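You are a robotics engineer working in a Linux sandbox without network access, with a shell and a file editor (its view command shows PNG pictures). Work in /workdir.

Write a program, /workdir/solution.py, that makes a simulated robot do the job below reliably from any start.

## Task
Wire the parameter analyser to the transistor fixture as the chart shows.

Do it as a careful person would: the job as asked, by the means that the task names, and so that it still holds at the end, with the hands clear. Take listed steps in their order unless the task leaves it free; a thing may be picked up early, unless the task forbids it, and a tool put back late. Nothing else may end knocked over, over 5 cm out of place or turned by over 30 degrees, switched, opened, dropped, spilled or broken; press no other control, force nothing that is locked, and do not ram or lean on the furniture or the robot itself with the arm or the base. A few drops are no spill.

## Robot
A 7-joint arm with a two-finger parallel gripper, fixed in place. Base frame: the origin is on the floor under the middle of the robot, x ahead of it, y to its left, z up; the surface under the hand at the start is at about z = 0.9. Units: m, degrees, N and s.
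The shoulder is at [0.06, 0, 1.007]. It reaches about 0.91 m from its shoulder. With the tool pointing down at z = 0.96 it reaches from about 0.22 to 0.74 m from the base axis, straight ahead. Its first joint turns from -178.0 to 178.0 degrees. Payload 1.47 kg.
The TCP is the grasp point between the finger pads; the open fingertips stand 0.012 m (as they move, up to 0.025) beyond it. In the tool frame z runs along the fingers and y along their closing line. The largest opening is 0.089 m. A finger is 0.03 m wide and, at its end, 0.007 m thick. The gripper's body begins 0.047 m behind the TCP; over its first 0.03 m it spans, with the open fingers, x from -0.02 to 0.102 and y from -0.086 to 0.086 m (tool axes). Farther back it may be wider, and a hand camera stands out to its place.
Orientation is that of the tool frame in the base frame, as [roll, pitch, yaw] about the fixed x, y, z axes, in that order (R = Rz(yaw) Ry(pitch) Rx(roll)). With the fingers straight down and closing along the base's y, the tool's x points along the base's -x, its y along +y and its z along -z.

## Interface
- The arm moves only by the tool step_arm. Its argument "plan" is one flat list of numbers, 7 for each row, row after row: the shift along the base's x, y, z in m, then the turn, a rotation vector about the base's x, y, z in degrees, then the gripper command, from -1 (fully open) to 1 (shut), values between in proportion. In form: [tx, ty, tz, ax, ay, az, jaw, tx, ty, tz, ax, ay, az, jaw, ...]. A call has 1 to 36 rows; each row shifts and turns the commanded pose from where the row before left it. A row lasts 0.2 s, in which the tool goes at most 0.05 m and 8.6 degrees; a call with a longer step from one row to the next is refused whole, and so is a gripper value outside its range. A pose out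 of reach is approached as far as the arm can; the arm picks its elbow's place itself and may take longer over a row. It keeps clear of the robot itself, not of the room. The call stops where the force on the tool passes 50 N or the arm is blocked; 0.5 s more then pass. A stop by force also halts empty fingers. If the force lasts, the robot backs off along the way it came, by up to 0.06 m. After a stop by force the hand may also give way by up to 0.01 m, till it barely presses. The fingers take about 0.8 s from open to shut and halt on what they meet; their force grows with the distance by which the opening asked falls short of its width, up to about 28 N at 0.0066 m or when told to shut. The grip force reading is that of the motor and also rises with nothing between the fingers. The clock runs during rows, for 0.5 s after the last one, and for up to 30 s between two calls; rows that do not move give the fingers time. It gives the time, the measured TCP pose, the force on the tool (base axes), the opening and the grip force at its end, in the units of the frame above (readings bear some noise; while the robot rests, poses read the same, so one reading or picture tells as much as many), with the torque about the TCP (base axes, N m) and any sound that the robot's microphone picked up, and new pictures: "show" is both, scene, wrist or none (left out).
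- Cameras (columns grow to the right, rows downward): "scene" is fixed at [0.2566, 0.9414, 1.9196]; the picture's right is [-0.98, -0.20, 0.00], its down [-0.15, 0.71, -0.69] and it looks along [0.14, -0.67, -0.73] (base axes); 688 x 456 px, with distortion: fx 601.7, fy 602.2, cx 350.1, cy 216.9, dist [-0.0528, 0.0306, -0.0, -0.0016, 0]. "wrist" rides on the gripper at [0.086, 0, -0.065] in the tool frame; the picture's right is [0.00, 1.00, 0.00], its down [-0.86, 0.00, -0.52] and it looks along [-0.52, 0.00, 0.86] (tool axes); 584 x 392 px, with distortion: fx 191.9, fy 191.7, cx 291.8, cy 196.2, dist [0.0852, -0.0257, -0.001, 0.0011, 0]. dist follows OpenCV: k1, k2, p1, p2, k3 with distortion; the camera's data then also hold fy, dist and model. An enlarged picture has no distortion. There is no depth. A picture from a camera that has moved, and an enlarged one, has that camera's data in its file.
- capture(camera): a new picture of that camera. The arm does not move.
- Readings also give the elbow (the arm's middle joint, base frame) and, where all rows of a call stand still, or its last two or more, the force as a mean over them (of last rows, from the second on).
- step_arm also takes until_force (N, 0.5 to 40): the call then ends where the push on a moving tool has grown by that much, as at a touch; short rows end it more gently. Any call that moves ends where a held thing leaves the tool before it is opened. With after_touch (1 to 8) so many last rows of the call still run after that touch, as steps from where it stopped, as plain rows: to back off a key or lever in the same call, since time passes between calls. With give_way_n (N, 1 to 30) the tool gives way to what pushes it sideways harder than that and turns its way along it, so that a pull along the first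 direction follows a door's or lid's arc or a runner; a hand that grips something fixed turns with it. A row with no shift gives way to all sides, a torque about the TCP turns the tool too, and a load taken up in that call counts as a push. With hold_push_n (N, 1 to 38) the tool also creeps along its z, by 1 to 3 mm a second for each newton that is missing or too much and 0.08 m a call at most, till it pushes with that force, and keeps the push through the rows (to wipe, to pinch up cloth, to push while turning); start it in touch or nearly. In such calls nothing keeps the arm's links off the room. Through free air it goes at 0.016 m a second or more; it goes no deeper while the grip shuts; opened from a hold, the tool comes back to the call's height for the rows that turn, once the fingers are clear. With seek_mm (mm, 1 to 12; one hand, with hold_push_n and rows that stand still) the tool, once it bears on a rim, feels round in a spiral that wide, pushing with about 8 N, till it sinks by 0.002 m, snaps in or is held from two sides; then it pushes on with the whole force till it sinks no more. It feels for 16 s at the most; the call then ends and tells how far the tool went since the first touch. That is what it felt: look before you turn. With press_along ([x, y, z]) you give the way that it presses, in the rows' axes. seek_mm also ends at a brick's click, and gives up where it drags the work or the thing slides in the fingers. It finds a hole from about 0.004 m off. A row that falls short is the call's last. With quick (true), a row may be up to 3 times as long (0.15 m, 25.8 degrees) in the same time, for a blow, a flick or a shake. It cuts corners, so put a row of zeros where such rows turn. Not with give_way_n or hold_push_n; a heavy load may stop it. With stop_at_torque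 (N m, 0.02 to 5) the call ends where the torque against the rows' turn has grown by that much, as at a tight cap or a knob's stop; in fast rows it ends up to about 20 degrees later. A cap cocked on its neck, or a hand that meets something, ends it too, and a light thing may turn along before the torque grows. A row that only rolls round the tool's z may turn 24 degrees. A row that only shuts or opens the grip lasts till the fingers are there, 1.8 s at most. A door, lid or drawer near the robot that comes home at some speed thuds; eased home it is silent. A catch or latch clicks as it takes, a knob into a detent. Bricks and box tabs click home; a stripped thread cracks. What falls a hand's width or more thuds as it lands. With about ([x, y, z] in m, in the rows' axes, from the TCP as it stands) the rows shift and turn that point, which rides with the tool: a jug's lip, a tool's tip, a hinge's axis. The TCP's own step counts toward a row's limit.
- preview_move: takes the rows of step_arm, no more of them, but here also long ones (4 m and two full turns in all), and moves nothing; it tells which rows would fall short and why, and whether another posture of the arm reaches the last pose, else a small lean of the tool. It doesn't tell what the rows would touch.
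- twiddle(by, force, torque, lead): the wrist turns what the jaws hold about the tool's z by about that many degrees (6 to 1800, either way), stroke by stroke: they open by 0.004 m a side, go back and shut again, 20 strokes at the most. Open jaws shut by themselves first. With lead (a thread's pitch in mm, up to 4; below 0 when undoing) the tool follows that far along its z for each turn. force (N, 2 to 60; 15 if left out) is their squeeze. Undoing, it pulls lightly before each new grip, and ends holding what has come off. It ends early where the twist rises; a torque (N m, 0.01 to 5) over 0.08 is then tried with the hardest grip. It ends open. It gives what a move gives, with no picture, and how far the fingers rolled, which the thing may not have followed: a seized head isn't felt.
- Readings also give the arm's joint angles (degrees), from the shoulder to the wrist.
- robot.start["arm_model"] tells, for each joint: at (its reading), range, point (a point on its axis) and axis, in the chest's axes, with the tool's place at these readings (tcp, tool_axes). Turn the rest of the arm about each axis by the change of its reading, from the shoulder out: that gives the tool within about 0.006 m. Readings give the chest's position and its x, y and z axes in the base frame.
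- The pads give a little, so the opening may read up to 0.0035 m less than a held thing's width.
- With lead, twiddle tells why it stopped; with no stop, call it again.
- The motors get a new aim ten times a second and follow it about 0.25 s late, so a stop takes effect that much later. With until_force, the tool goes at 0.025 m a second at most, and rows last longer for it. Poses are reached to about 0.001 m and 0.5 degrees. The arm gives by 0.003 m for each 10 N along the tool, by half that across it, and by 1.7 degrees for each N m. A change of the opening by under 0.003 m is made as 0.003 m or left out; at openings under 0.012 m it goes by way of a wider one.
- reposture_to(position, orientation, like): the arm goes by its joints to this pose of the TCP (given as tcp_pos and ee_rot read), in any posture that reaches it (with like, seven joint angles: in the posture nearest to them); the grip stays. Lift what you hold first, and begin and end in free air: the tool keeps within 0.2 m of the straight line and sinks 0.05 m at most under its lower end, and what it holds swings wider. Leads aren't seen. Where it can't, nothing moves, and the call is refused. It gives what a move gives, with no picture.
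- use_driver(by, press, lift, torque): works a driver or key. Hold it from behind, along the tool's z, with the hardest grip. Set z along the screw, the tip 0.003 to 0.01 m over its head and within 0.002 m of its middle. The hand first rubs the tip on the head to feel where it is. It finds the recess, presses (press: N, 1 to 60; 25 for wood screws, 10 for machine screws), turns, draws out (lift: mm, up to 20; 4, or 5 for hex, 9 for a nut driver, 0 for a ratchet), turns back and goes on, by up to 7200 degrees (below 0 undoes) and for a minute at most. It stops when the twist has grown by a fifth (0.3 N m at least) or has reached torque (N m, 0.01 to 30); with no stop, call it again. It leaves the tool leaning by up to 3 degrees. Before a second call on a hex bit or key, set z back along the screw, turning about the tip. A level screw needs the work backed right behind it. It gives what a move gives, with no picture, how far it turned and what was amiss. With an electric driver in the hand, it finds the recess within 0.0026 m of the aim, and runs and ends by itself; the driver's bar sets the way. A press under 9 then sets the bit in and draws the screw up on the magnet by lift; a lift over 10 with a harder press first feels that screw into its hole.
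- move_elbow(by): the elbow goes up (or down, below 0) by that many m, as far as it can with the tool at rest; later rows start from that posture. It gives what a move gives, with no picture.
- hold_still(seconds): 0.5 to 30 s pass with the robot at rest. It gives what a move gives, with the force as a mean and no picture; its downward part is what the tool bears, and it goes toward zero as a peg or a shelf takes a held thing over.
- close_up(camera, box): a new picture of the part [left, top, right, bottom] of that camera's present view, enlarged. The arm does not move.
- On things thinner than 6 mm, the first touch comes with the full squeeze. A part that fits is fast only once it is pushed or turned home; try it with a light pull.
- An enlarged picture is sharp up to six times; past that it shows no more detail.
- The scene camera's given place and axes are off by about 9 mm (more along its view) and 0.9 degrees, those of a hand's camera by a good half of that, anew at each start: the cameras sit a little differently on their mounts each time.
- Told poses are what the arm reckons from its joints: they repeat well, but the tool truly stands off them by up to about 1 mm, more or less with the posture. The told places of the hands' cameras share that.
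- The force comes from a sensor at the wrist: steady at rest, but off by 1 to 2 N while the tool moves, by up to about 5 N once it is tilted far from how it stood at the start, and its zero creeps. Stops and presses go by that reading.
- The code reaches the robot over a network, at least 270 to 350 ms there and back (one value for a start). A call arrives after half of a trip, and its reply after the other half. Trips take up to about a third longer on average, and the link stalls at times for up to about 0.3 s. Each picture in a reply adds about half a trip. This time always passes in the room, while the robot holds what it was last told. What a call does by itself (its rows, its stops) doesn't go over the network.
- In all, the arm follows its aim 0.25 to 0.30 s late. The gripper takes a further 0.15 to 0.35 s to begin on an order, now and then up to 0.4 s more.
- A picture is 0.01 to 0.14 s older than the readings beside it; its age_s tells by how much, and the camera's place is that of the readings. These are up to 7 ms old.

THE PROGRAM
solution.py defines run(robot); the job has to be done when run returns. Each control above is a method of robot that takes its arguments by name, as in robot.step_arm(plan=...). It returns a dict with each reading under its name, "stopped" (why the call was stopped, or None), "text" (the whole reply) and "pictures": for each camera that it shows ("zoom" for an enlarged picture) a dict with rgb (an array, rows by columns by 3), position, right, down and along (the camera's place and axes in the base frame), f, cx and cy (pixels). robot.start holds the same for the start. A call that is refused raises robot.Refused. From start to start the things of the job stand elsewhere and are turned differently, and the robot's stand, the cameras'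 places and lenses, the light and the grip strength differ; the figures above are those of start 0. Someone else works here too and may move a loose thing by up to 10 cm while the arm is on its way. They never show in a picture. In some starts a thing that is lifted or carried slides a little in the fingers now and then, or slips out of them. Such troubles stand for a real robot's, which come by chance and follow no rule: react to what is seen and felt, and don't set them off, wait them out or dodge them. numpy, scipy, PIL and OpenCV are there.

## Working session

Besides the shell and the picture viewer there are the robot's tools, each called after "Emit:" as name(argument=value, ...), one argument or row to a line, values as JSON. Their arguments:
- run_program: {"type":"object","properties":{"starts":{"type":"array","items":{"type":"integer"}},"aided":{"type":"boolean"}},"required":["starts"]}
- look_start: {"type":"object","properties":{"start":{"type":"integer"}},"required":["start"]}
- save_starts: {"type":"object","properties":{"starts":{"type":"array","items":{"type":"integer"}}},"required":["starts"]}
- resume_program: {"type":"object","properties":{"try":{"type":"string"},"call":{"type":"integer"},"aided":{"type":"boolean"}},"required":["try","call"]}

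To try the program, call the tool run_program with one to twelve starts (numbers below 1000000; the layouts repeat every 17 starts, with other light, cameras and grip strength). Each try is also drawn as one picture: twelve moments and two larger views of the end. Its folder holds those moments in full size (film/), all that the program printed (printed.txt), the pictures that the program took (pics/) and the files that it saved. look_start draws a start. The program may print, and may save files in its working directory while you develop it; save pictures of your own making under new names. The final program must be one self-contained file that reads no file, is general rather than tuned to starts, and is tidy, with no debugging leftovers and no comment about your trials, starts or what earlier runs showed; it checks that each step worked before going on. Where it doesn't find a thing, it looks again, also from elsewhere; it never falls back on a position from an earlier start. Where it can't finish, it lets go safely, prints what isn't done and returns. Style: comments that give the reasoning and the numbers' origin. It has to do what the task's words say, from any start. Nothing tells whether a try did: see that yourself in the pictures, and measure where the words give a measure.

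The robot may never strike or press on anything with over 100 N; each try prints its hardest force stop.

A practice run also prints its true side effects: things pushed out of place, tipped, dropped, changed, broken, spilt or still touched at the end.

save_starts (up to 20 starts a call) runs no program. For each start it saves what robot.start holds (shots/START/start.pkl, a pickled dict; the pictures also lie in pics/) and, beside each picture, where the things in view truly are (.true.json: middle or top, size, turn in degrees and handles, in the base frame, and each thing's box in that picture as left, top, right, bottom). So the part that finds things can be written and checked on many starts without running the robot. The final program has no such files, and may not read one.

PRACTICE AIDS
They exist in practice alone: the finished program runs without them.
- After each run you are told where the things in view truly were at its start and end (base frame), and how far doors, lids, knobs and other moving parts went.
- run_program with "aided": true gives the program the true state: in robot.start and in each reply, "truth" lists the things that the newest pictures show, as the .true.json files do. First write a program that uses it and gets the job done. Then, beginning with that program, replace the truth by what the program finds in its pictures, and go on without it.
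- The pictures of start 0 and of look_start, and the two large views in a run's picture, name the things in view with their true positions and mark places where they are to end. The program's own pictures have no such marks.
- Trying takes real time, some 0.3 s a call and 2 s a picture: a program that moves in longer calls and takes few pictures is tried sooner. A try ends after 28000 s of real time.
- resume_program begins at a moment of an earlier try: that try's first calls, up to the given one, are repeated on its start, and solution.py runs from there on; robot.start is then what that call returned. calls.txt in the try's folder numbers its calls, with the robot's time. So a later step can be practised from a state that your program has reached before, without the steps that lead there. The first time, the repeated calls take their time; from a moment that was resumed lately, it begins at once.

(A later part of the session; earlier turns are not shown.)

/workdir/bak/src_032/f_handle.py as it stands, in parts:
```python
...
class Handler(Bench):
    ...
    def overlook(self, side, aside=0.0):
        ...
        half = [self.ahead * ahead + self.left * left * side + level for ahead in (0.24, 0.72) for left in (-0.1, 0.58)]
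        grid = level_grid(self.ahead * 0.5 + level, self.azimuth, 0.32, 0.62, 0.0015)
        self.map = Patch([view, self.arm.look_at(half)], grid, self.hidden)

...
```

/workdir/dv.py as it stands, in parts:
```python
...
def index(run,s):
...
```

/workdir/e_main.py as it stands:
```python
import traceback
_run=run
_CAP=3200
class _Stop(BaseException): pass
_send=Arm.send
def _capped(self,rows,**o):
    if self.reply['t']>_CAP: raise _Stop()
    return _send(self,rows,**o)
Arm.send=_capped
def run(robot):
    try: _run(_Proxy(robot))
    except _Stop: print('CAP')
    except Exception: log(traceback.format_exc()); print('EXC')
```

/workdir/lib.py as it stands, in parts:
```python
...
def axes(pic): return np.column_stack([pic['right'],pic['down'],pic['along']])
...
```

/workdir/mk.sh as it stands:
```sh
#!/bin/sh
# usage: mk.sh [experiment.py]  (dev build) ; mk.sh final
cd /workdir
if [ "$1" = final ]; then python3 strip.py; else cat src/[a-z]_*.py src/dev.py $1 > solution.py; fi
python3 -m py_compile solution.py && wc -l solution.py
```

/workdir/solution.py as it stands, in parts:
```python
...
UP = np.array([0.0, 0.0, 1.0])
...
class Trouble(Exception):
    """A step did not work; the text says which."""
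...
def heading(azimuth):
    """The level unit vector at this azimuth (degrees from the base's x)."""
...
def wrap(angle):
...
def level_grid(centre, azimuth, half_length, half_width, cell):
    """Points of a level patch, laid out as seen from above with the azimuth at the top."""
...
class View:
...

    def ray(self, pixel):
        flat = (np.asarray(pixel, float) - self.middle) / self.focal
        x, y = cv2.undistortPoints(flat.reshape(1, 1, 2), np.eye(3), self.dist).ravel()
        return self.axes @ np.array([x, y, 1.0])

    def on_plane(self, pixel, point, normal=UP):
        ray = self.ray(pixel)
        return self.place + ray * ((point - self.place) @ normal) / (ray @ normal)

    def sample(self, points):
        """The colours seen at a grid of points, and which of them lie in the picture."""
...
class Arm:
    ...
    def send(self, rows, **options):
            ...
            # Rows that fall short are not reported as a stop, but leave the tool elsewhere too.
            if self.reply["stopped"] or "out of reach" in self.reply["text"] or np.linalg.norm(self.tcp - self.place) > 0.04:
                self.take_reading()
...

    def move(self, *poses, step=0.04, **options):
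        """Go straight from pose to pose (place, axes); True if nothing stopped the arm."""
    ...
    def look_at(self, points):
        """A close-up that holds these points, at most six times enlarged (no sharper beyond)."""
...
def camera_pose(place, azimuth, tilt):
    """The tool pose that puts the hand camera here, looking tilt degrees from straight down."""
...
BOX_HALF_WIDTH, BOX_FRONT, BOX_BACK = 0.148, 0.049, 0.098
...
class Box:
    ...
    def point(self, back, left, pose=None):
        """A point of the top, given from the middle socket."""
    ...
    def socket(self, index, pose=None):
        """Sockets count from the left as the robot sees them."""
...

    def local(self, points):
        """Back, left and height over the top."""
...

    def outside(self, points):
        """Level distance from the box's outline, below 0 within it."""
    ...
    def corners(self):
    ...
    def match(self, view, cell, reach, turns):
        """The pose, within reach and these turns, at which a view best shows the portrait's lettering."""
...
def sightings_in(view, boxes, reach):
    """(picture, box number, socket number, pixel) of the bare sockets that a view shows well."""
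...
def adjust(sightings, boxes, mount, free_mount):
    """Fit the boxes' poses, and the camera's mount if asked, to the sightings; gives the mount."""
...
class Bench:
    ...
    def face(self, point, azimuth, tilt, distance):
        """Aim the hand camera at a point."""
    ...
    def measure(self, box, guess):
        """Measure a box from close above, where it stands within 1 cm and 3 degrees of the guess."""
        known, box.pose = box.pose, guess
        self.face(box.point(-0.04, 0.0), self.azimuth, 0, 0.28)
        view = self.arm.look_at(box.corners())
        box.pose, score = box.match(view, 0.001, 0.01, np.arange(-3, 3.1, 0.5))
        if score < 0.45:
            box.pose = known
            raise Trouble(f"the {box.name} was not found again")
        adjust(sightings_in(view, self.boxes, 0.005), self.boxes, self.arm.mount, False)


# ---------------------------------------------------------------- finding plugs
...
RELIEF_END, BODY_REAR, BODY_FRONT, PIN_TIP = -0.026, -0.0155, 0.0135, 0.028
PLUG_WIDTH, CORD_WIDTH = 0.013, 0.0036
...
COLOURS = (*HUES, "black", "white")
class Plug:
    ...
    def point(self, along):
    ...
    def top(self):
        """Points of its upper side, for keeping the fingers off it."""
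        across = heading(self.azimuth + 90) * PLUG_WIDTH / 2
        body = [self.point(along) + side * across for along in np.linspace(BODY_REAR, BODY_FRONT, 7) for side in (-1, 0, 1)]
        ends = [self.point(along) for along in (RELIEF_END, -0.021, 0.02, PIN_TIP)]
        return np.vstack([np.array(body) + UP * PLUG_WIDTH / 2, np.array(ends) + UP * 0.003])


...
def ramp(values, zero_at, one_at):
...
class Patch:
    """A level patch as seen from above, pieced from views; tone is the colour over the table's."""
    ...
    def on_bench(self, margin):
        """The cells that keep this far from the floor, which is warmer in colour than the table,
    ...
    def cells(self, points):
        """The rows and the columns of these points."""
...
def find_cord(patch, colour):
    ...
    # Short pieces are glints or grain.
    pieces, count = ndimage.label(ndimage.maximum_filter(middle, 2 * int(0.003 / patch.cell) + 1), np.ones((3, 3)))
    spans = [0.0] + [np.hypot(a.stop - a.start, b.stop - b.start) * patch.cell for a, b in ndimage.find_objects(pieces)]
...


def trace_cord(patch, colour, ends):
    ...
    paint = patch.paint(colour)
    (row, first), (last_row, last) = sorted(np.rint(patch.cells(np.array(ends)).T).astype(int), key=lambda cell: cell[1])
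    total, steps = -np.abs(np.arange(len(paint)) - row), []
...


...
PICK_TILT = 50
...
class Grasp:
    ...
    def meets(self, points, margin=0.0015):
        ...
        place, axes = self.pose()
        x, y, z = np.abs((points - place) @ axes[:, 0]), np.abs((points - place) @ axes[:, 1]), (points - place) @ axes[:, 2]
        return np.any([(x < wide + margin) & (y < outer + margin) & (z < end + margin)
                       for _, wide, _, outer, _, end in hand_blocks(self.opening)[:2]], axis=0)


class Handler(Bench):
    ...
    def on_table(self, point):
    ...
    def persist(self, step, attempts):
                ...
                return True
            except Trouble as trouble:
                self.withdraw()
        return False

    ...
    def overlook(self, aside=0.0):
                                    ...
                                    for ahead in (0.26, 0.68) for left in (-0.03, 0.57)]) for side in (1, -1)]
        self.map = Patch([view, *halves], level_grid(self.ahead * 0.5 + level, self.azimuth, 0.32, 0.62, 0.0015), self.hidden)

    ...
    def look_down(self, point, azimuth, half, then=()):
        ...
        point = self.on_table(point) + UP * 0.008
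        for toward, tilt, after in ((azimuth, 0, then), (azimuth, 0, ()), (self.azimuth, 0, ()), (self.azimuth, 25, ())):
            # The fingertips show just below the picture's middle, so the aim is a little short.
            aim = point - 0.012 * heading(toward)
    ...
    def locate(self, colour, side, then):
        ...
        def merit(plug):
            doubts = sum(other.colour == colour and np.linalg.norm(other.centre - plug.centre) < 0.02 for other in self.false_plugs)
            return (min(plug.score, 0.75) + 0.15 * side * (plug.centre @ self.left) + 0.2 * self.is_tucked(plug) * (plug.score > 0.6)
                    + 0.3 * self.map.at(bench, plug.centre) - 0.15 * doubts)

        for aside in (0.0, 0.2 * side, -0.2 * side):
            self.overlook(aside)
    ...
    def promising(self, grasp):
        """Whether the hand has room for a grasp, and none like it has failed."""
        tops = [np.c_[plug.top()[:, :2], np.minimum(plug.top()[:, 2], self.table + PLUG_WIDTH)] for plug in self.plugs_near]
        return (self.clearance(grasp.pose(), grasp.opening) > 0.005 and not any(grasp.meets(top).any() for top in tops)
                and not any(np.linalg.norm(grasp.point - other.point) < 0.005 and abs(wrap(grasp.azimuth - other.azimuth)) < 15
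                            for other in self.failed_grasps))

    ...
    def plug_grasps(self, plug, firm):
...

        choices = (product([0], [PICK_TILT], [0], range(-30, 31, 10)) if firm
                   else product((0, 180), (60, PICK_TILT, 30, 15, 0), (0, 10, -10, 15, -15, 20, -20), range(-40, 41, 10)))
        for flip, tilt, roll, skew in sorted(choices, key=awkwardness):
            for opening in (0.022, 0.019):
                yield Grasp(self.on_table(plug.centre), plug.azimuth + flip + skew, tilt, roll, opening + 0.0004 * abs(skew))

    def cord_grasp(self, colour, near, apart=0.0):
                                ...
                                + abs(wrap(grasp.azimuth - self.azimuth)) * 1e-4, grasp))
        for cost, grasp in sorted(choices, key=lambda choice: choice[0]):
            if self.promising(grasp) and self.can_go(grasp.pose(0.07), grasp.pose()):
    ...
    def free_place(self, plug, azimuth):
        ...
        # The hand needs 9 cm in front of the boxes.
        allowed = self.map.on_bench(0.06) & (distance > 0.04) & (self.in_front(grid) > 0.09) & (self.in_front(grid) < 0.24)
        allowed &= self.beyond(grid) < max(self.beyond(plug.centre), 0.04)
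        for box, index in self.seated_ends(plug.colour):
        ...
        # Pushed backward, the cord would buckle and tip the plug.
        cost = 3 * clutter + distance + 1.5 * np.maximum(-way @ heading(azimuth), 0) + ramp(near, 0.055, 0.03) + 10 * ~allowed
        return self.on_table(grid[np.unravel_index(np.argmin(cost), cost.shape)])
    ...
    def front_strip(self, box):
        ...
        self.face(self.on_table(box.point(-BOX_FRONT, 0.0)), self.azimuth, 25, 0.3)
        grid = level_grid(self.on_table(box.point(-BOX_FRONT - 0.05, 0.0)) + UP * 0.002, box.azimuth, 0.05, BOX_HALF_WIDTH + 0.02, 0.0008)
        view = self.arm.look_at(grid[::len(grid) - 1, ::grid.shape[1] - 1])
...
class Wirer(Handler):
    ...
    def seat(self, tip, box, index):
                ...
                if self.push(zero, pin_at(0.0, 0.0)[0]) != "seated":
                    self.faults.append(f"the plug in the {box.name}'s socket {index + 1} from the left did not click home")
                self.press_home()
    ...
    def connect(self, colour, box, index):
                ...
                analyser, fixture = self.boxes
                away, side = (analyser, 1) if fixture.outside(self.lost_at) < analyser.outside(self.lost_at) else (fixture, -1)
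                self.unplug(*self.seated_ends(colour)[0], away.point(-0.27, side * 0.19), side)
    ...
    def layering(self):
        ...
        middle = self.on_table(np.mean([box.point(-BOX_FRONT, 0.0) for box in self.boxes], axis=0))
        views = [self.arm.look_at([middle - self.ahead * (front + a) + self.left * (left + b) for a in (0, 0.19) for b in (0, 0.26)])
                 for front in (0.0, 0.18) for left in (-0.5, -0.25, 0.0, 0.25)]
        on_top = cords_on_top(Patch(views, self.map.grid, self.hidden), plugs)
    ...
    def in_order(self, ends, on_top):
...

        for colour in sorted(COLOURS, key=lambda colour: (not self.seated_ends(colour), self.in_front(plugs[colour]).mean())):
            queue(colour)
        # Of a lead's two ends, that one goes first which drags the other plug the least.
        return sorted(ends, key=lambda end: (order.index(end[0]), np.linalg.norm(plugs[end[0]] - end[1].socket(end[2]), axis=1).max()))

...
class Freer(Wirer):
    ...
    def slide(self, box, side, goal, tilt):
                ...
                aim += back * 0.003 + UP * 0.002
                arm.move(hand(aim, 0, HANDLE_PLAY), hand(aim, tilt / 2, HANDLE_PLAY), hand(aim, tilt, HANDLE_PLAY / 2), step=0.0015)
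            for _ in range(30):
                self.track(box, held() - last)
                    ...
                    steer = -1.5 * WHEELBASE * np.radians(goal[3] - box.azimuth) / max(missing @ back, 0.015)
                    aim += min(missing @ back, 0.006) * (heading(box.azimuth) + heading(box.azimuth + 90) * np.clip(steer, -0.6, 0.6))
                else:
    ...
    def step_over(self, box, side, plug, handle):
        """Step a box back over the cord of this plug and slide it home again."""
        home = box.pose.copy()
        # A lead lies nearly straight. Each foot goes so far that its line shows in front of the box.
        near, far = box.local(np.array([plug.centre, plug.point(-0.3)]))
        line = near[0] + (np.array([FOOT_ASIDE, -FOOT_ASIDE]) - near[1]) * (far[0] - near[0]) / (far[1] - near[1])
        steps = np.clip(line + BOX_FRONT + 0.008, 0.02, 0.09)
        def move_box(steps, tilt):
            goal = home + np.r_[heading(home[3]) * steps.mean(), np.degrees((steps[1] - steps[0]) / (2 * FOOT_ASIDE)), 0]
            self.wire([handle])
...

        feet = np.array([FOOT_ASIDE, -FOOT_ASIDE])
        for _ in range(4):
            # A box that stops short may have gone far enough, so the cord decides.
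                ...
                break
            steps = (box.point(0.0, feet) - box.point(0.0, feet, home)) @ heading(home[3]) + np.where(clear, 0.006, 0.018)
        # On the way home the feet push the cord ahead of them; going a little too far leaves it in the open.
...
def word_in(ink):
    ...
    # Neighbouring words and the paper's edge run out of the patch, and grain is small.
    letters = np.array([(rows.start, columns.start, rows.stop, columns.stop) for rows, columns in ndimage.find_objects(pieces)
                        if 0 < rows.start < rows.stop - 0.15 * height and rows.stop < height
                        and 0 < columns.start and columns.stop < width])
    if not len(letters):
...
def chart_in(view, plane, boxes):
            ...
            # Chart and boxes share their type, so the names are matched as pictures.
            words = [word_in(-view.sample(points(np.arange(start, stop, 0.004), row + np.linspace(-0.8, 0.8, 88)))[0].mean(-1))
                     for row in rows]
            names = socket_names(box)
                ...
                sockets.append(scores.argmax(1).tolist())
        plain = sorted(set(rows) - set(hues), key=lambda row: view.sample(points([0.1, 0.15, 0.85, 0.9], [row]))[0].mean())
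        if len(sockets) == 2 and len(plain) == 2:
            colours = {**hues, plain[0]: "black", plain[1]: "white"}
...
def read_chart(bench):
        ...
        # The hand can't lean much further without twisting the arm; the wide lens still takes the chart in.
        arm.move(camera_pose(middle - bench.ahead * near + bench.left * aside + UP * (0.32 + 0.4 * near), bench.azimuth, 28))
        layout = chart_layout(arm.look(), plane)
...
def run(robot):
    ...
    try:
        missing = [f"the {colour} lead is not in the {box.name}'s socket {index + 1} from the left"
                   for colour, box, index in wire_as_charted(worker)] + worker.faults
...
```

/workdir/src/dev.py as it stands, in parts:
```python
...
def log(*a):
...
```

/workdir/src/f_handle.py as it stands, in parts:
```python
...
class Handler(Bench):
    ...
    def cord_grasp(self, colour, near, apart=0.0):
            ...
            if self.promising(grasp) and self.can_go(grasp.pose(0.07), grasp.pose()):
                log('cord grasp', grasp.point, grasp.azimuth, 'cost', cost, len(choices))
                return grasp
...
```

```bash
cd /workdir; cp solution.py /tmp/before.py; python3 - <<'E'
import glob
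files={f:open(f).read() for f in glob.glob('src/[a-z]_*.py')}
def rep(a,b):
    hit=[f for f in files if a in files[f]]
    assert len(hit)==1 and files[hit[0]].count(a)==1,(a,hit)
    files[hit[0]]=files[hit[0]].replace(a,b)
rep('''    def on_plane(self, pixel, point, normal=UP):
        ray = self.ray(pixel)
        return self.place + ray * ((point - self.place) @ normal) / (ray @ normal)

''','')
rep('''    def ray(self, pixel):
        flat = (np.asarray(pixel, float) - self.middle) / self.focal
        x, y = cv2.undistortPoints(flat.reshape(1, 1, 2), np.eye(3), self.dist).ravel()
        return self.axes @ np.array([x, y, 1.0])

''','')
rep("pieces, count = ndimage.label(ndimage.maximum_filter(middle","pieces, _ = ndimage.label(ndimage.maximum_filter(middle")
rep("for cost, grasp in sorted(choices","for _, grasp in sorted(choices")
rep("grasp.azimuth, 'cost', cost, len(choices))","grasp.azimuth, len(choices))")
rep('''            except Trouble as trouble:
                log('TROUBLE', trouble)
''','''            except (Trouble, self.arm.robot.Refused):
                log('TROUBLE', __import__('sys').exc_info()[1])
''')
rep('''            if self.reply["stopped"] or "out of reach" in self.reply["text"] or np.linalg.norm(self.tcp - self.place) > 0.04:''',
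'''            short = "out of reach" in self.reply["text"] or np.linalg.norm(self.tcp - self.place) > 0.04
            if self.reply["stopped"] or short:''')
rep('''        body = [self.point(along) + side * across for along in np.linspace(BODY_REAR, BODY_FRONT, 7) for side in (-1, 0, 1)]''',
'''        body = [self.point(along) + side * across
                for along in np.linspace(BODY_REAR, BODY_FRONT, 7) for side in (-1, 0, 1)]''')
rep('''    (row, first), (last_row, last) = sorted(np.rint(patch.cells(np.array(ends)).T).astype(int), key=lambda cell: cell[1])''',
'''    cells = np.rint(patch.cells(np.array(ends)).T).astype(int)
    (row, first), (last_row, last) = sorted(cells, key=lambda cell: cell[1])''')
rep('''        x, y, z = np.abs((points - place) @ axes[:, 0]), np.abs((points - place) @ axes[:, 1]), (points - place) @ axes[:, 2]
        return np.any([(x < wide + margin) & (y < outer + margin) & (z < end + margin)''',
'''        x, y, z = ((points - place) @ axes).T
        return np.any([(np.abs(x) < wide + margin) & (np.abs(y) < outer + margin) & (z < end + margin)''')
rep('''        self.map = Patch([view, *halves], level_grid(self.ahead * 0.5 + level, self.azimuth, 0.32, 0.62, 0.0015), self.hidden)''',
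'''        grid = level_grid(self.ahead * 0.5 + level, self.azimuth, 0.32, 0.62, 0.0015)
        self.map = Patch([view, *halves], grid, self.hidden)''')
rep('''        for toward, tilt, after in ((azimuth, 0, then), (azimuth, 0, ()), (self.azimuth, 0, ()), (self.azimuth, 25, ())):''',
'''        for toward, tilt, after in ((azimuth, 0, then), (azimuth, 0, ()),
                                    (self.azimuth, 0, ()), (self.azimuth, 25, ())):''')
rep('''            doubts = sum(other.colour == colour and np.linalg.norm(other.centre - plug.centre) < 0.02 for other in self.false_plugs)
            return (min(plug.score, 0.75) + 0.15 * side * (plug.centre @ self.left) + 0.2 * self.is_tucked(plug) * (plug.score > 0.6)
''','''            doubts = sum(other.colour == colour and np.linalg.norm(other.centre - plug.centre) < 0.02
                         for other in self.false_plugs)
            return (min(plug.score, 0.75) + 0.15 * side * (plug.centre @ self.left)
                    + 0.2 * self.is_tucked(plug) * (plug.score > 0.6)
''')
rep('''        tops = [np.c_[plug.top()[:, :2], np.minimum(plug.top()[:, 2], self.table + PLUG_WIDTH)] for plug in self.plugs_near]
        return (self.clearance(grasp.pose(), grasp.opening) > 0.005 and not any(grasp.meets(top).any() for top in tops)
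                and not any(np.linalg.norm(grasp.point - other.point) < 0.005 and abs(wrap(grasp.azimuth - other.azimuth)) < 15
                            for other in self.failed_grasps))''',
'''        tops = [np.minimum(plug.top(), [np.inf, np.inf, self.table + PLUG_WIDTH]) for plug in self.plugs_near]
        failed = any(np.linalg.norm(grasp.point - other.point) < 0.005 and abs(wrap(grasp.azimuth - other.azimuth)) < 15
                     for other in self.failed_grasps)
        return (not failed and self.clearance(grasp.pose(), grasp.opening) > 0.005
                and not any(grasp.meets(top).any() for top in tops))''')
rep('''        choices = (product([0], [PICK_TILT], [0], range(-30, 31, 10)) if firm
                   else product((0, 180), (60, PICK_TILT, 30, 15, 0), (0, 10, -10, 15, -15, 20, -20), range(-40, 41, 10)))''',
'''        choices = (product([0], [PICK_TILT], [0], range(-30, 31, 10)) if firm else
                   product((0, 180), (60, PICK_TILT, 30, 15, 0), (0, 10, -10, 15, -15, 20, -20), range(-40, 41, 10)))''')
rep('''                yield Grasp(self.on_table(plug.centre), plug.azimuth + flip + skew, tilt, roll, opening + 0.0004 * abs(skew))''',
'''                yield Grasp(self.on_table(plug.centre), plug.azimuth + flip + skew, tilt, roll,
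                            opening + 0.0004 * abs(skew))''')
rep('''        allowed = self.map.on_bench(0.06) & (distance > 0.04) & (self.in_front(grid) > 0.09) & (self.in_front(grid) < 0.24)
        allowed &= self.beyond(grid) < max(self.beyond(plug.centre), 0.04)''',
'''        allowed = (self.in_front(grid) > 0.09) & (self.in_front(grid) < 0.24) & (distance > 0.04)
        allowed &= self.map.on_bench(0.06) & (self.beyond(grid) < max(self.beyond(plug.centre), 0.04))''')
rep('''        cost = 3 * clutter + distance + 1.5 * np.maximum(-way @ heading(azimuth), 0) + ramp(near, 0.055, 0.03) + 10 * ~allowed''',
'''        backward = np.maximum(-way @ heading(azimuth), 0)
        cost = 3 * clutter + distance + 1.5 * backward + ramp(near, 0.055, 0.03) + 10 * ~allowed''')
rep('''        grid = level_grid(self.on_table(box.point(-BOX_FRONT - 0.05, 0.0)) + UP * 0.002, box.azimuth, 0.05, BOX_HALF_WIDTH + 0.02, 0.0008)''',
'''        middle = self.on_table(box.point(-BOX_FRONT - 0.05, 0.0)) + UP * 0.002
        grid = level_grid(middle, box.azimuth, 0.05, BOX_HALF_WIDTH + 0.02, 0.0008)''')
rep('''f"the plug in the {box.name}'s socket {index + 1} from the left did not click home"''','''f"the plug in {box.socket_name(index)} did not click home"''')
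rep('''f"the {colour} lead is not in the {box.name}'s socket {index + 1} from the left"''','''f"the {colour} lead is not in {box.socket_name(index)}"''')
rep('''    def local(self, points):''','''    def socket_name(self, index):
        return f"the {self.name}'s socket {index + 1} from the left"

    def local(self, points):''')
rep('''                away, side = (analyser, 1) if fixture.outside(self.lost_at) < analyser.outside(self.lost_at) else (fixture, -1)''',
'''                near_fixture = fixture.outside(self.lost_at) < analyser.outside(self.lost_at)
                away, side = (analyser, 1) if near_fixture else (fixture, -1)''')
rep('''        views = [self.arm.look_at([middle - self.ahead * (front + a) + self.left * (left + b) for a in (0, 0.19) for b in (0, 0.26)])''',
'''        views = [self.arm.look_at([middle - self.ahead * (front + a) + self.left * (left + b)
                                   for a in (0, 0.19) for b in (0, 0.26)])''')
rep('''        for colour in sorted(COLOURS, key=lambda colour: (not self.seated_ends(colour), self.in_front(plugs[colour]).mean())):''',
'''        def drag(colour, box, index):
            return np.linalg.norm(plugs[colour] - box.socket(index), axis=1).max()

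        for colour in sorted(COLOURS, key=lambda lead: (not self.seated_ends(lead), self.in_front(plugs[lead]).mean())):''')
rep('''(order.index(end[0]), np.linalg.norm(plugs[end[0]] - end[1].socket(end[2]), axis=1).max()))''','''(order.index(end[0]), drag(*end)))''')
rep('''hand(aim, tilt / 2, HANDLE_PLAY), hand(aim, tilt, HANDLE_PLAY / 2), step=0.0015)''','''hand(aim, tilt / 2, HANDLE_PLAY), hand(aim, tilt, HANDLE_PLAY / 2),
                         step=0.0015)''')
rep('''                    aim += min(missing @ back, 0.006) * (heading(box.azimuth) + heading(box.azimuth + 90) * np.clip(steer, -0.6, 0.6))''',
'''                    way = heading(box.azimuth) + heading(box.azimuth + 90) * np.clip(steer, -0.6, 0.6)
                    aim += min(missing @ back, 0.006) * way''')
rep('''            goal = home + np.r_[heading(home[3]) * steps.mean(), np.degrees((steps[1] - steps[0]) / (2 * FOOT_ASIDE)), 0]''',
'''            swing = np.degrees((steps[1] - steps[0]) / (2 * FOOT_ASIDE))
            goal = home + np.r_[heading(home[3]) * steps.mean(), swing, 0]''')
rep('''            steps = (box.point(0.0, feet) - box.point(0.0, feet, home)) @ heading(home[3]) + np.where(clear, 0.006, 0.018)''',
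'''            gone = (box.point(0.0, feet) - box.point(0.0, feet, home)) @ heading(home[3])
            steps = gone + np.where(clear, 0.006, 0.018)''')
rep('''        home = box.pose.copy()
        # A lead lies''','''        home, feet = box.pose.copy(), np.array([FOOT_ASIDE, -FOOT_ASIDE])
        # A lead lies''')
rep("near[0] + (np.array([FOOT_ASIDE, -FOOT_ASIDE]) - near[1])","near[0] + (feet - near[1])")
rep('''        feet = np.array([FOOT_ASIDE, -FOOT_ASIDE])
        for _ in range(4):''','''        for _ in range(4):''')
rep('''    letters = np.array([(rows.start, columns.start, rows.stop, columns.stop) for rows, columns in ndimage.find_objects(pieces)
''','''    letters = np.array([(rows.start, columns.start, rows.stop, columns.stop)
                        for rows, columns in ndimage.find_objects(pieces)
''')
rep('''            words = [word_in(-view.sample(points(np.arange(start, stop, 0.004), row + np.linspace(-0.8, 0.8, 88)))[0].mean(-1))
                     for row in rows]''',
'''            across, down = np.arange(start, stop, 0.004), np.linspace(-0.8, 0.8, 88)
            words = [word_in(-view.sample(points(across, row + down))[0].mean(-1)) for row in rows]''')
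rep('''        plain = sorted(set(rows) - set(hues), key=lambda row: view.sample(points([0.1, 0.15, 0.85, 0.9], [row]))[0].mean())''',
'''        plain = sorted(set(rows) - set(hues),
                       key=lambda row: view.sample(points([0.1, 0.15, 0.85, 0.9], [row]))[0].mean())''')
rep('''        arm.move(camera_pose(middle - bench.ahead * near + bench.left * aside + UP * (0.32 + 0.4 * near), bench.azimuth, 28))''',
'''        place = middle - bench.ahead * near + bench.left * aside + UP * (0.32 + 0.4 * near)
        arm.move(camera_pose(place, bench.azimuth, 28))''')
rep('''        known, box.pose = box.pose, guess
        self.face(box.point(-0.04, 0.0), self.azimuth, 0, 0.28)
        view = self.arm.look_at(box.corners())
        box.pose, score = box.match(view, 0.001, 0.01, np.arange(-3, 3.1, 0.5))
        if score < 0.45:
            box.pose = known
            raise Trouble(f"the {box.name} was not found again")
        adjust(sightings_in(view, self.boxes, 0.005), self.boxes, self.arm.mount, False)
        log('measured', box.name, box.pose, score)
''','''        known = box.pose
        for aside in (0.0, 0.07, -0.07):
            box.pose = guess
            self.face(box.point(-0.04, aside), self.azimuth, 0, 0.28)
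            view = self.arm.look_at(box.corners())
            box.pose, score = box.match(view, 0.001, 0.01, np.arange(-3, 3.1, 0.5))
            if score > 0.45:
                adjust(sightings_in(view, self.boxes, 0.005), self.boxes, self.arm.mount, False)
                log('measured', box.name, box.pose, score)
                return
        box.pose = known
        raise Trouble(f"the {box.name} was not found again")
''')
for f,s in files.items(): open(f,'w').write(s)
E
./mk.sh final; python3 unused.py | grep -v "undefined top"; awk '{ if (length($0)>120) print NR": "length($0)": "$0 }' solution.py; grep -n -i "trial\|start [0-9]\|run [0-9]\|earlier\|\.ray(" solution.py; cp -r src bak/src_056
```

```text
1938 solution.py
unused run
```

```bash
cd /workdir; cp solution.py bak/final_056.py; ./mk.sh e_main.py
```

```text
2023 solution.py
```

Emit:
run_program(
  starts=[143,144,145,146,147,148,149,150,151,152,153,154],
)

```text
start 143: the program ran to its end; ended at 1257 s after 728 calls; force stops 0; side effects: none; picture: runs/056_start143/film.png
truly, at the start (base frame, m): red lead middle [0.401, -0.018, 0.902]; red plug middle [0.408, 0.314, 0.906], turned -1.0 degrees; red plug middle [0.395, -0.35, 0.906], turned 179.0 degrees; orange lead middle [0.476, -0.001, 0.905]; orange plug middle [0.494, 0.32, 0.906], turned -23.0 degrees; orange plug middle [0.462, -0.327, 0.906], turned -179.0 degrees; blue lead middle [0.354, 0.055, 0.903]; blue plug middle [0.364, 0.386, 0.909], turned 6.0 degrees; blue plug middle [0.341, -0.276, 0.906], turned 178.0 degrees; green lead middle [0.495, 0.104, 0.903]; green plug middle [0.512, 0.433, 0.906], turned 1.0 degrees; green plug middle [0.488, -0.226, 0.906], turned -179.0 degrees; yellow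 lead middle [0.58, 0.066, 0.902]; yellow plug middle [0.576, 0.398, 0.906], turned 1.0 degrees; yellow plug middle [0.587, -0.266, 0.906], turned -179.0 degrees; black lead middle [0.354, 0.128, 0.903]
truly, at the end (base frame, m): red lead middle [0.614, 0.134, 0.971]; red plug middle [0.675, 0.344, 0.983], turned 67.0 degrees; red plug middle [0.671, -0.08, 0.968], turned 113.0 degrees; orange lead middle [0.607, 0.146, 0.961]; orange plug middle [0.675, 0.306, 0.983], turned 159.0 degrees; orange plug middle [0.67, -0.004, 0.968], turned 115.0 degrees; blue lead middle [0.625, 0.092, 0.977]; blue plug middle [0.675, 0.268, 0.983], turned 70.0 degrees; blue plug middle [0.672, -0.118, 0.968], turned 111.0 degrees; green lead middle [0.597, 0.082, 0.955]; green plug middle [0.675, 0.23, 0.983], turned 62.0 degrees; green plug middle [0.671, -0.042, 0.968], turned 115.0 degrees; yellow lead middle [0.647, -0.006, 0.963]; yellow plug middle [0.675, 0.192, 0.983], turned 66.0 degrees; yellow plug middle [0.673, -0.194, 0.968], turned 116.0 degrees; black lead middle [0.616, -0.036, 0.972]
All seven leads are wired as the chart shows.

start 144: the program ran to its end; ended at 1877 s after 950 calls; force stops 0; side effects: none; picture: runs/056_start144/film.png
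truly, at the start (base frame, m): red lead middle [0.415, 0.163, 0.902]; red plug middle [0.455, 0.493, 0.906], turned -8.0 degrees; red plug middle [0.386, -0.167, 0.906], turned 173.0 degrees; orange lead middle [0.487, 0.0, 0.902]; orange plug middle [0.51, 0.317, 0.906], turned -31.0 degrees; orange plug middle [0.474, -0.328, 0.906], turned 176.0 degrees; blue lead middle [0.374, -0.015, 0.902]; blue plug middle [0.398, 0.315, 0.906], turned -4.0 degrees; blue plug middle [0.351, -0.345, 0.906], turned 177.0 degrees; green lead middle [0.495, 0.168, 0.903]; green plug middle [0.55, 0.495, 0.906], turned -8.0 degrees; green plug middle [0.452, -0.159, 0.906], turned 171.0 degrees; yellow lead middle [0.591, 0.017, 0.902]; yellow plug middle [0.588, 0.349, 0.906], turned 1.0 degrees; yellow plug middle [0.596, -0.315, 0.906], turned -179.0 degrees; black lead middle [0.343, 0.129, 0.902]
truly, at the end (base frame, m): red lead middle [0.618, 0.137, 0.967]; red plug middle [0.675, 0.344, 0.983], turned 70.0 degrees; red plug middle [0.676, -0.077, 0.968], turned 113.0 degrees; orange lead middle [0.632, 0.13, 0.952]; orange plug middle [0.675, 0.306, 0.983], turned -24.0 degrees; orange plug middle [0.681, -0.001, 0.968], turned 106.0 degrees; blue lead middle [0.61, 0.08, 0.966]; blue plug middle [0.675, 0.268, 0.983], turned 66.0 degrees; blue plug middle [0.674, -0.115, 0.968], turned 112.0 degrees; green lead middle [0.598, 0.077, 0.951]; green plug middle [0.675, 0.23, 0.983], turned 54.0 degrees; green plug middle [0.679, -0.039, 0.968], turned 112.0 degrees; yellow lead middle [0.65, -0.002, 0.963]; yellow plug middle [0.675, 0.192, 0.983], turned 64.0 degrees; yellow plug middle [0.67, -0.191, 0.968], turned 116.0 degrees; black lead middle [0.614, -0.055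, 0.965]
All seven leads are wired as the chart shows.

start 145: the program ran to its end; ended at 1297 s after 730 calls; force stops 0; side effects: none; picture: runs/056_start145/film.png
truly, at the start (base frame, m): red lead middle [0.404, -0.11, 0.903]; red plug middle [0.39, 0.217, 0.906], turned -7.0 degrees; red plug middle [0.415, -0.438, 0.906], turned -169.0 degrees; orange lead middle [0.469, 0.076, 0.902]; orange plug middle [0.468, 0.408, 0.906], turned 0.0 degrees; orange plug middle [0.468, -0.256, 0.906], turned 180.0 degrees; blue lead middle [0.285, -0.101, 0.902]; blue plug middle [0.282, 0.231, 0.906], turned 0.0 degrees; blue plug middle [0.286, -0.433, 0.906], turned -180.0 degrees; green lead middle [0.383, -0.004, 0.904]; green plug middle [0.334, 0.324, 0.906], turned 9.0 degrees; green plug middle [0.429, -0.333, 0.906], turned -175.0 degrees; yellow lead middle [0.538, 0.015, 0.902]; yellow plug middle [0.541, 0.347, 0.906], turned 0.0 degrees; yellow plug middle [0.538, -0.317, 0.906], turned 180.0 degrees; black lead middle [0.397, 0.022, 0.902]
truly, at the end (base frame, m): red lead middle [0.565, 0.043, 0.973]; red plug middle [0.625, 0.244, 0.983], turned 67.0 degrees; red plug middle [0.625, -0.172, 0.968], turned 113.0 degrees; orange lead middle [0.554, 0.055, 0.96]; orange plug middle [0.625, 0.206, 0.983], turned 65.0 degrees; orange plug middle [0.625, -0.096, 0.968], turned 116.0 degrees; blue lead middle [0.555, -0.017, 0.97]; blue plug middle [0.625, 0.168, 0.983], turned 71.0 degrees; blue plug middle [0.625, -0.21, 0.968], turned 111.0 degrees; green lead middle [0.544, -0.018, 0.956]; green plug middle [0.625, 0.13, 0.983], turned 65.0 degrees; green plug middle [0.625, -0.134, 0.968], turned 115.0 degrees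; yellow lead middle [0.593, -0.109, 0.962]; yellow plug middle [0.625, 0.092, 0.983], turned 68.0 degrees; yellow plug middle [0.625, -0.286, 0.968], turned 114.0 degrees; black lead middle [0.564, -0.135, 0.972]
All seven leads are wired as the chart shows.

start 146: the program ran to its end; ended at 1807 s after 983 calls; force stops 0; side effects: none; picture: runs/056_start146/film.png
truly, at the start (base frame, m): red lead middle [0.317, 0.044, 0.903]; red plug middle [0.28, 0.374, 0.906], turned 6.0 degrees; red plug middle [0.351, -0.286, 0.906], turned -176.0 degrees; orange lead middle [0.435, -0.097, 0.902]; orange plug middle [0.441, 0.234, 0.906], turned -1.0 degrees; orange plug middle [0.425, -0.429, 0.906], turned 179.0 degrees; blue lead middle [0.331, -0.005, 0.902]; blue plug middle [0.342, 0.315, 0.906], turned 4.0 degrees; blue plug middle [0.307, -0.322, 0.906], turned -172.0 degrees; green lead middle [0.408, 0.008, 0.903]; green plug middle [0.406, 0.339, 0.906], turned 2.0 degrees; green plug middle [0.373, -0.322, 0.907], turned 168.0 degrees; yellow lead middle [0.597, -0.082, 0.902]; yellow plug middle [0.541, 0.245, 0.906], turned 10.0 degrees; yellow plug middle [0.656, -0.409, 0.907], turned -170.0 degrees; black lead middle [0.384, -0.097, 0.902]
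truly, at the end (base frame, m): red lead middle [0.573, 0.049, 0.957]; red plug middle [0.626, 0.239, 0.983], turned 66.0 degrees; red plug middle [0.634, -0.162, 0.968], turned 120.0 degrees; orange lead middle [0.572, 0.045, 0.962]; orange plug middle [0.628, 0.201, 0.983], turned 68.0 degrees; orange plug middle [0.625, -0.086, 0.968], turned 119.0 degrees; blue lead middle [0.583, -0.044, 0.963]; blue plug middle [0.63, 0.163, 0.983], turned 68.0 degrees; blue plug middle [0.639, -0.199, 0.968], turned 132.0 degrees; green lead middle [0.543, 0.031, 0.964]; green plug middle [0.633, 0.126, 0.983], turned 72.0 degrees; green plug middle [0.63, -0.124, 0.968], turned 119.0 degrees; yellow lead middle [0.591, -0.086, 0.967]; yellow plug middle [0.635, 0.088, 0.983], turned 66.0 degrees; yellow plug middle [0.649, -0.275, 0.968], turned 120.0 degrees; black lead middle [0.586, -0.144, 0.972]
All seven leads are wired as the chart shows.

start 147: the program ran to its end; ended at 1666 s after 876 calls; force stops 0; side effects: none; picture: runs/056_start147/film.png
truly, at the start (base frame, m): red lead middle [0.374, 0.103, 0.902]; red plug middle [0.386, 0.435, 0.906], turned -2.0 degrees; red plug middle [0.363, -0.229, 0.906], turned 178.0 degrees; orange lead middle [0.499, -0.031, 0.902]; orange plug middle [0.494, 0.298, 0.906], turned -7.0 degrees; orange plug middle [0.503, -0.363, 0.906], turned -179.0 degrees; blue lead middle [0.332, 0.026, 0.902]; blue plug middle [0.329, 0.358, 0.906], turned 0.0 degrees; blue plug middle [0.332, -0.306, 0.906], turned -180.0 degrees; green lead middle [0.489, 0.059, 0.904]; green plug middle [0.477, 0.387, 0.906], turned 0.0 degrees; green plug middle [0.477, -0.269, 0.906], turned 180.0 degrees; yellow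 lead middle [0.631, -0.056, 0.902]; yellow plug middle [0.597, 0.274, 0.906], turned 6.0 degrees; yellow plug middle [0.668, -0.386, 0.906], turned -174.0 degrees; black lead middle [0.481, 0.111, 0.904]
truly, at the end (base frame, m): red lead middle [0.629, 0.083, 0.973]; red plug middle [0.676, 0.29, 0.983], turned 75.0 degrees; red plug middle [0.677, -0.106, 0.968], turned 108.0 degrees; orange lead middle [0.627, 0.059, 0.958]; orange plug middle [0.68, 0.252, 0.983], turned -18.0 degrees; orange plug middle [0.68, -0.03, 0.968], turned 107.0 degrees; blue lead middle [0.63, 0.018, 0.966]; blue plug middle [0.683, 0.214, 0.983], turned 69.0 degrees; blue plug middle [0.676, -0.144, 0.968], turned 124.0 degrees; green lead middle [0.634, 0.034, 0.972]; green plug middle [0.686, 0.176, 0.983], turned 71.0 degrees; green plug middle [0.678, -0.068, 0.968], turned 109.0 degrees; yellow lead middle [0.628, -0.026, 0.959]; yellow plug middle [0.689, 0.138, 0.983], turned 68.0 degrees; yellow plug middle [0.673, -0.22, 0.968], turned 107.0 degrees; black lead middle [0.623, -0.076, 0.966]
All seven leads are wired as the chart shows.

start 148: the program ran to its end; ended at 1310 s after 707 calls; force stops 0; side effects: none; picture: runs/056_start148/film.png
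truly, at the start (base frame, m): red lead middle [0.286, 0.089, 0.902]; red plug middle [0.302, 0.42, 0.906], turned 0.0 degrees; red plug middle [0.273, -0.242, 0.906], turned 178.0 degrees; orange lead middle [0.446, 0.013, 0.903]; orange plug middle [0.456, 0.338, 0.906], turned 11.0 degrees; orange plug middle [0.447, -0.314, 0.906], turned 177.0 degrees; blue lead middle [0.28, 0.07, 0.903]; blue plug middle [0.27, 0.398, 0.906], turned -11.0 degrees; blue plug middle [0.303, -0.26, 0.906], turned -177.0 degrees; green lead middle [0.379, 0.112, 0.902]; green plug middle [0.349, 0.44, 0.906], turned 12.0 degrees; green plug middle [0.397, -0.219, 0.906], turned -176.0 degrees; yellow lead middle [0.512, 0.101, 0.902]; yellow plug middle [0.505, 0.432, 0.906], turned 1.0 degrees; yellow plug middle [0.521, -0.231, 0.906], turned -179.0 degrees; black lead middle [0.369, -0.064, 0.902]
truly, at the end (base frame, m): red lead middle [0.564, 0.115, 0.973]; red plug middle [0.625, 0.294, 0.983], turned 70.0 degrees; red plug middle [0.615, -0.098, 0.968], turned 111.0 degrees; orange lead middle [0.548, 0.147, 0.958]; orange plug middle [0.625, 0.256, 0.983], turned 65.0 degrees; orange plug middle [0.614, -0.022, 0.968], turned 121.0 degrees; blue lead middle [0.556, 0.029, 0.964]; blue plug middle [0.625, 0.218, 0.983], turned 69.0 degrees; blue plug middle [0.615, -0.136, 0.968], turned 111.0 degrees; green lead middle [0.538, 0.055, 0.956]; green plug middle [0.625, 0.18, 0.983], turned 64.0 degrees; green plug middle [0.615, -0.06, 0.968], turned 115.0 degrees; yellow lead middle [0.583, -0.04, 0.963]; yellow plug middle [0.625, 0.142, 0.983], turned 62.0 degrees; yellow plug middle [0.616, -0.212, 0.968], turned 113.0 degrees; black lead middle [0.556, -0.079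, 0.971]
All seven leads are wired as the chart shows.

start 149: the program ran to its end; ended at 1306 s after 727 calls; force stops 0; side effects: none; picture: runs/056_start149/film.png
truly, at the start (base frame, m): red lead middle [0.343, -0.062, 0.902]; red plug middle [0.332, 0.27, 0.906], turned 2.0 degrees; red plug middle [0.355, -0.394, 0.906], turned -178.0 degrees; orange lead middle [0.405, 0.095, 0.902]; orange plug middle [0.363, 0.424, 0.906], turned 7.0 degrees; orange plug middle [0.45, -0.233, 0.906], turned -178.0 degrees; blue lead middle [0.296, -0.004, 0.902]; blue plug middle [0.273, 0.327, 0.906], turned 4.0 degrees; blue plug middle [0.316, -0.335, 0.906], turned -176.0 degrees; green lead middle [0.441, 0.016, 0.904]; green plug middle [0.464, 0.339, 0.906], turned -4.0 degrees; green plug middle [0.418, -0.303, 0.906], turned -172.0 degrees; yellow lead middle [0.542, -0.03, 0.902]; yellow plug middle [0.536, 0.301, 0.906], turned 1.0 degrees; yellow plug middle [0.551, -0.362, 0.906], turned -179.0 degrees; black lead middle [0.457, -0.029, 0.903]
truly, at the end (base frame, m): red lead middle [0.567, 0.092, 0.971]; red plug middle [0.625, 0.294, 0.983], turned 68.0 degrees; red plug middle [0.625, -0.122, 0.968], turned 111.0 degrees; orange lead middle [0.564, 0.1, 0.966]; orange plug middle [0.625, 0.256, 0.983], turned 70.0 degrees; orange plug middle [0.625, -0.046, 0.968], turned 113.0 degrees; blue lead middle [0.572, 0.04, 0.977]; blue plug middle [0.625, 0.218, 0.983], turned 70.0 degrees; blue plug middle [0.625, -0.16, 0.968], turned 110.0 degrees; green lead middle [0.544, 0.038, 0.954]; green plug middle [0.625, 0.18, 0.983], turned 153.0 degrees; green plug middle [0.625, -0.084, 0.968], turned 115.0 degrees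; yellow lead middle [0.588, -0.059, 0.958]; yellow plug middle [0.625, 0.142, 0.983], turned 70.0 degrees; yellow plug middle [0.625, -0.236, 0.968], turned 115.0 degrees; black lead middle [0.561, -0.084, 0.957]
All seven leads are wired as the chart shows.

start 150: the program ran to its end; ended at 1715 s after 934 calls; force stops 0; side effects: none; picture: runs/056_start150/film.png
truly, at the start (base frame, m): red lead middle [0.38, 0.039, 0.902]; red plug middle [0.384, 0.371, 0.906], turned -1.0 degrees; red plug middle [0.376, -0.293, 0.906], turned 179.0 degrees; orange lead middle [0.501, -0.05, 0.902]; orange plug middle [0.517, 0.281, 0.906], turned -4.0 degrees; orange plug middle [0.483, -0.382, 0.906], turned 177.0 degrees; blue lead middle [0.347, -0.003, 0.902]; blue plug middle [0.346, 0.329, 0.906], turned 0.0 degrees; blue plug middle [0.344, -0.335, 0.906], turned 180.0 degrees; green lead middle [0.487, 0.116, 0.902]; green plug middle [0.521, 0.447, 0.906], turned -4.0 degrees; green plug middle [0.453, -0.214, 0.906], turned 174.0 degrees; yellow lead middle [0.65, -0.013, 0.902]; yellow plug middle [0.596, 0.314, 0.906], turned 10.0 degrees; black lead middle [0.464, 0.044, 0.902]; black plug middle [0.505, 0.373, 0.906], turned -6.0 degrees
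truly, at the end (base frame, m): red lead middle [0.629, 0.101, 0.977]; red plug middle [0.677, 0.287, 0.983], turned 75.0 degrees; red plug middle [0.669, -0.109, 0.968], turned 124.0 degrees; orange lead middle [0.609, 0.1, 0.957]; orange plug middle [0.68, 0.249, 0.983], turned 71.0 degrees; orange plug middle [0.65, -0.035, 0.968], turned 126.0 degrees; blue lead middle [0.632, 0.007, 0.964]; blue plug middle [0.683, 0.212, 0.983], turned 68.0 degrees; blue plug middle [0.679, -0.146, 0.968], turned 134.0 degrees; green lead middle [0.613, 0.031, 0.96]; green plug middle [0.686, 0.174, 0.983], turned 70.0 degrees; green plug middle [0.66, -0.072, 0.968], turned 126.0 degrees; yellow lead middle [0.63, -0.042, 0.959]; yellow plug middle [0.69, 0.136, 0.983], turned 67.0 degrees; yellow plug middle [0.697, -0.219, 0.968], turned 129.0 degrees; black lead middle [0.631, -0.08, 0.975]
All seven leads are wired as the chart shows.

start 151: the program ran to its end; ended at 1955 s after 1088 calls; force stops 0; side effects: none; picture: runs/056_start151/film.png
truly, at the start (base frame, m): red lead middle [0.379, -0.091, 0.902]; red plug middle [0.384, 0.241, 0.906], turned -1.0 degrees; red plug middle [0.374, -0.423, 0.906], turned 179.0 degrees; orange lead middle [0.501, -0.151, 0.902]; orange plug middle [0.517, 0.181, 0.906], turned -4.0 degrees; orange plug middle [0.472, -0.48, 0.906], turned 174.0 degrees; blue lead middle [0.442, -0.002, 0.902]; blue plug middle [0.415, 0.327, 0.906], turned 8.0 degrees; blue plug middle [0.399, -0.325, 0.907], turned 157.0 degrees; green lead middle [0.497, -0.072, 0.903]; green plug middle [0.491, 0.26, 0.906], turned 0.0 degrees; green plug middle [0.5, -0.402, 0.906], turned 168.0 degrees; yellow lead middle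 [0.587, -0.105, 0.902]; yellow plug middle [0.593, 0.227, 0.906], turned -1.0 degrees; yellow plug middle [0.584, -0.437, 0.906], turned 179.0 degrees; black lead middle [0.411, -0.123, 0.902]
truly, at the end (base frame, m): red lead middle [0.605, 0.007, 0.964]; red plug middle [0.675, 0.194, 0.983], turned 68.0 degrees; red plug middle [0.666, -0.209, 0.968], turned 110.0 degrees; orange lead middle [0.625, -0.02, 0.978]; orange plug middle [0.675, 0.156, 0.983], turned -21.0 degrees; orange plug middle [0.669, -0.133, 0.968], turned 112.0 degrees; blue lead middle [0.596, -0.085, 0.956]; blue plug middle [0.675, 0.118, 0.983], turned 63.0 degrees; blue plug middle [0.664, -0.247, 0.968], turned 112.0 degrees; green lead middle [0.588, -0.051, 0.951]; green plug middle [0.675, 0.08, 0.983], turned 63.0 degrees; green plug middle [0.668, -0.171, 0.968], turned 114.0 degrees; yellow lead middle [0.635, -0.147, 0.964]; yellow plug middle [0.675, 0.042, 0.983], turned 62.0 degrees; yellow plug middle [0.661, -0.323, 0.968], turned 115.0 degrees; black lead middle [0.604, -0.172, 0.975]
All seven leads are wired as the chart shows.

start 152: the program ran to its end; ended at 1580 s after 858 calls; force stops 0; side effects: none; picture: runs/056_start152/film.png
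truly, at the start (base frame, m): red lead middle [0.388, 0.074, 0.902]; red plug middle [0.389, 0.406, 0.906], turned 0.0 degrees; red plug middle [0.388, -0.258, 0.906], turned 180.0 degrees; orange lead middle [0.535, 0.1, 0.902]; orange plug middle [0.582, 0.429, 0.906], turned -8.0 degrees; orange plug middle [0.486, -0.228, 0.906], turned 173.0 degrees; blue lead middle [0.358, -0.051, 0.902]; blue plug middle [0.337, 0.28, 0.906], turned 3.0 degrees; blue plug middle [0.377, -0.383, 0.906], turned -177.0 degrees; green lead middle [0.489, 0.02, 0.902]; green plug middle [0.505, 0.352, 0.906], turned -3.0 degrees; green plug middle [0.475, -0.312, 0.906], turned 179.0 degrees; yellow lead middle [0.584, -0.002, 0.902]; yellow plug middle [0.585, 0.329, 0.906], turned -1.0 degrees; yellow plug middle [0.585, -0.333, 0.906], turned -180.0 degrees; black lead middle [0.439, 0.023, 0.902]
truly, at the end (base frame, m): red lead middle [0.622, 0.106, 0.976]; red plug middle [0.675, 0.294, 0.983], turned 70.0 degrees; red plug middle [0.683, -0.107, 0.968], turned 109.0 degrees; orange lead middle [0.625, 0.14, 0.972]; orange plug middle [0.675, 0.256, 0.983], turned 66.0 degrees; orange plug middle [0.685, -0.031, 0.968], turned 111.0 degrees; blue lead middle [0.635, 0.011, 0.969]; blue plug middle [0.675, 0.218, 0.983], turned 68.0 degrees; blue plug middle [0.682, -0.145, 0.968], turned 123.0 degrees; green lead middle [0.592, 0.035, 0.963]; green plug middle [0.675, 0.18, 0.983], turned 157.0 degrees; green plug middle [0.684, -0.069, 0.968], turned 112.0 degrees; yellow lead middle [0.621, -0.037, 0.963]; yellow plug middle [0.675, 0.142, 0.983], turned 64.0 degrees; yellow plug middle [0.68, -0.221, 0.968], turned 113.0 degrees; black lead middle [0.612, -0.081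, 0.967]
All seven leads are wired as the chart shows.

start 153: the program ran to its end; ended at 1485 s after 850 calls; force stops 0; side effects: none; picture: runs/056_start153/film.png
truly, at the start (base frame, m): red lead middle [0.335, -0.083, 0.902]; red plug middle [0.328, 0.249, 0.906], turned 1.0 degrees; red plug middle [0.341, -0.415, 0.906], turned -179.0 degrees; orange lead middle [0.477, -0.117, 0.902]; orange plug middle [0.453, 0.214, 0.906], turned 4.0 degrees; orange plug middle [0.498, -0.448, 0.906], turned -176.0 degrees; blue lead middle [0.288, -0.068, 0.902]; blue plug middle [0.29, 0.265, 0.906], turned -1.0 degrees; blue plug middle [0.283, -0.399, 0.906], turned 179.0 degrees; green lead middle [0.396, 0.073, 0.903]; green plug middle [0.355, 0.392, 0.906], turned -11.0 degrees; green plug middle [0.422, -0.252, 0.906], turned -174.0 degrees; yellow lead middle [0.56, 0.053, 0.903]; yellow plug middle [0.582, 0.384, 0.906], turned -3.0 degrees; yellow plug middle [0.546, -0.276, 0.906], turned -178.0 degrees; black lead middle [0.384, -0.002, 0.902]
truly, at the end (base frame, m): red lead middle [0.585, 0.05, 0.977]; red plug middle [0.645, 0.25, 0.983], turned 65.0 degrees; red plug middle [0.637, -0.173, 0.968], turned 116.0 degrees; orange lead middle [0.582, 0.002, 0.961]; orange plug middle [0.642, 0.212, 0.983], turned -119.0 degrees; orange plug middle [0.628, -0.097, 0.968], turned 111.0 degrees; blue lead middle [0.585, -0.041, 0.962]; blue plug middle [0.639, 0.174, 0.983], turned 56.0 degrees; blue plug middle [0.641, -0.21, 0.968], turned 127.0 degrees; green lead middle [0.571, -0.013, 0.97]; green plug middle [0.636, 0.137, 0.983], turned 62.0 degrees; green plug middle [0.632, -0.135, 0.968], turned 120.0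 degrees; yellow lead middle [0.611, -0.093, 0.969]; yellow plug middle [0.633, 0.099, 0.983], turned 57.0 degrees; yellow plug middle [0.649, -0.286, 0.968], turned 121.0 degrees; black lead middle [0.583, -0.141, 0.969]
All seven leads are wired as the chart shows.

start 154: the program ran to its end; ended at 1388 s after 737 calls; force stops 0; side effects: none; picture: runs/056_start154/film.png
truly, at the start (base frame, m): red lead middle [0.335, -0.086, 0.902]; red plug middle [0.334, 0.246, 0.906], turned 0.0 degrees; red plug middle [0.335, -0.418, 0.906], turned -180.0 degrees; orange lead middle [0.545, 0.034, 0.902]; orange plug middle [0.536, 0.366, 0.906], turned 1.0 degrees; orange plug middle [0.55, -0.298, 0.906], turned -179.0 degrees; blue lead middle [0.289, 0.002, 0.902]; blue plug middle [0.299, 0.334, 0.906], turned -2.0 degrees; blue plug middle [0.276, -0.33, 0.906], turned 178.0 degrees; green lead middle [0.382, 0.056, 0.903]; green plug middle [0.396, 0.386, 0.906], turned -4.0 degrees; green plug middle [0.358, -0.274, 0.906], turned 174.0 degrees; yellow lead middle [0.523, -0.065, 0.902]; yellow plug middle [0.524, 0.267, 0.906], turned 0.0 degrees; yellow plug middle [0.524, -0.397, 0.906], turned -180.0 degrees; black lead middle [0.402, -0.087, 0.902]
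truly, at the end (base frame, m): red lead middle [0.565, 0.044, 0.973]; red plug middle [0.625, 0.244, 0.983], turned 68.0 degrees; red plug middle [0.625, -0.172, 0.968], turned 111.0 degrees; orange lead middle [0.569, 0.033, 0.961]; orange plug middle [0.625, 0.206, 0.983], turned 71.0 degrees; orange plug middle [0.625, -0.096, 0.968], turned 119.0 degrees; blue lead middle [0.566, -0.035, 0.972]; blue plug middle [0.625, 0.168, 0.983], turned 70.0 degrees; blue plug middle [0.625, -0.21, 0.969], turned 109.0 degrees; green lead middle [0.542, -0.003, 0.956]; green plug middle [0.625, 0.13, 0.983], turned 64.0 degrees; green plug middle [0.625, -0.134, 0.968], turned 114.0 degrees; yellow lead middle [0.566, -0.068, 0.955]; yellow plug middle [0.625, 0.092, 0.983], turned 60.0 degrees; yellow plug middle [0.625, -0.286, 0.968], turned 114.0 degrees; black lead middle [0.566, -0.136, 0.97]
All seven leads are wired as the chart shows.
```

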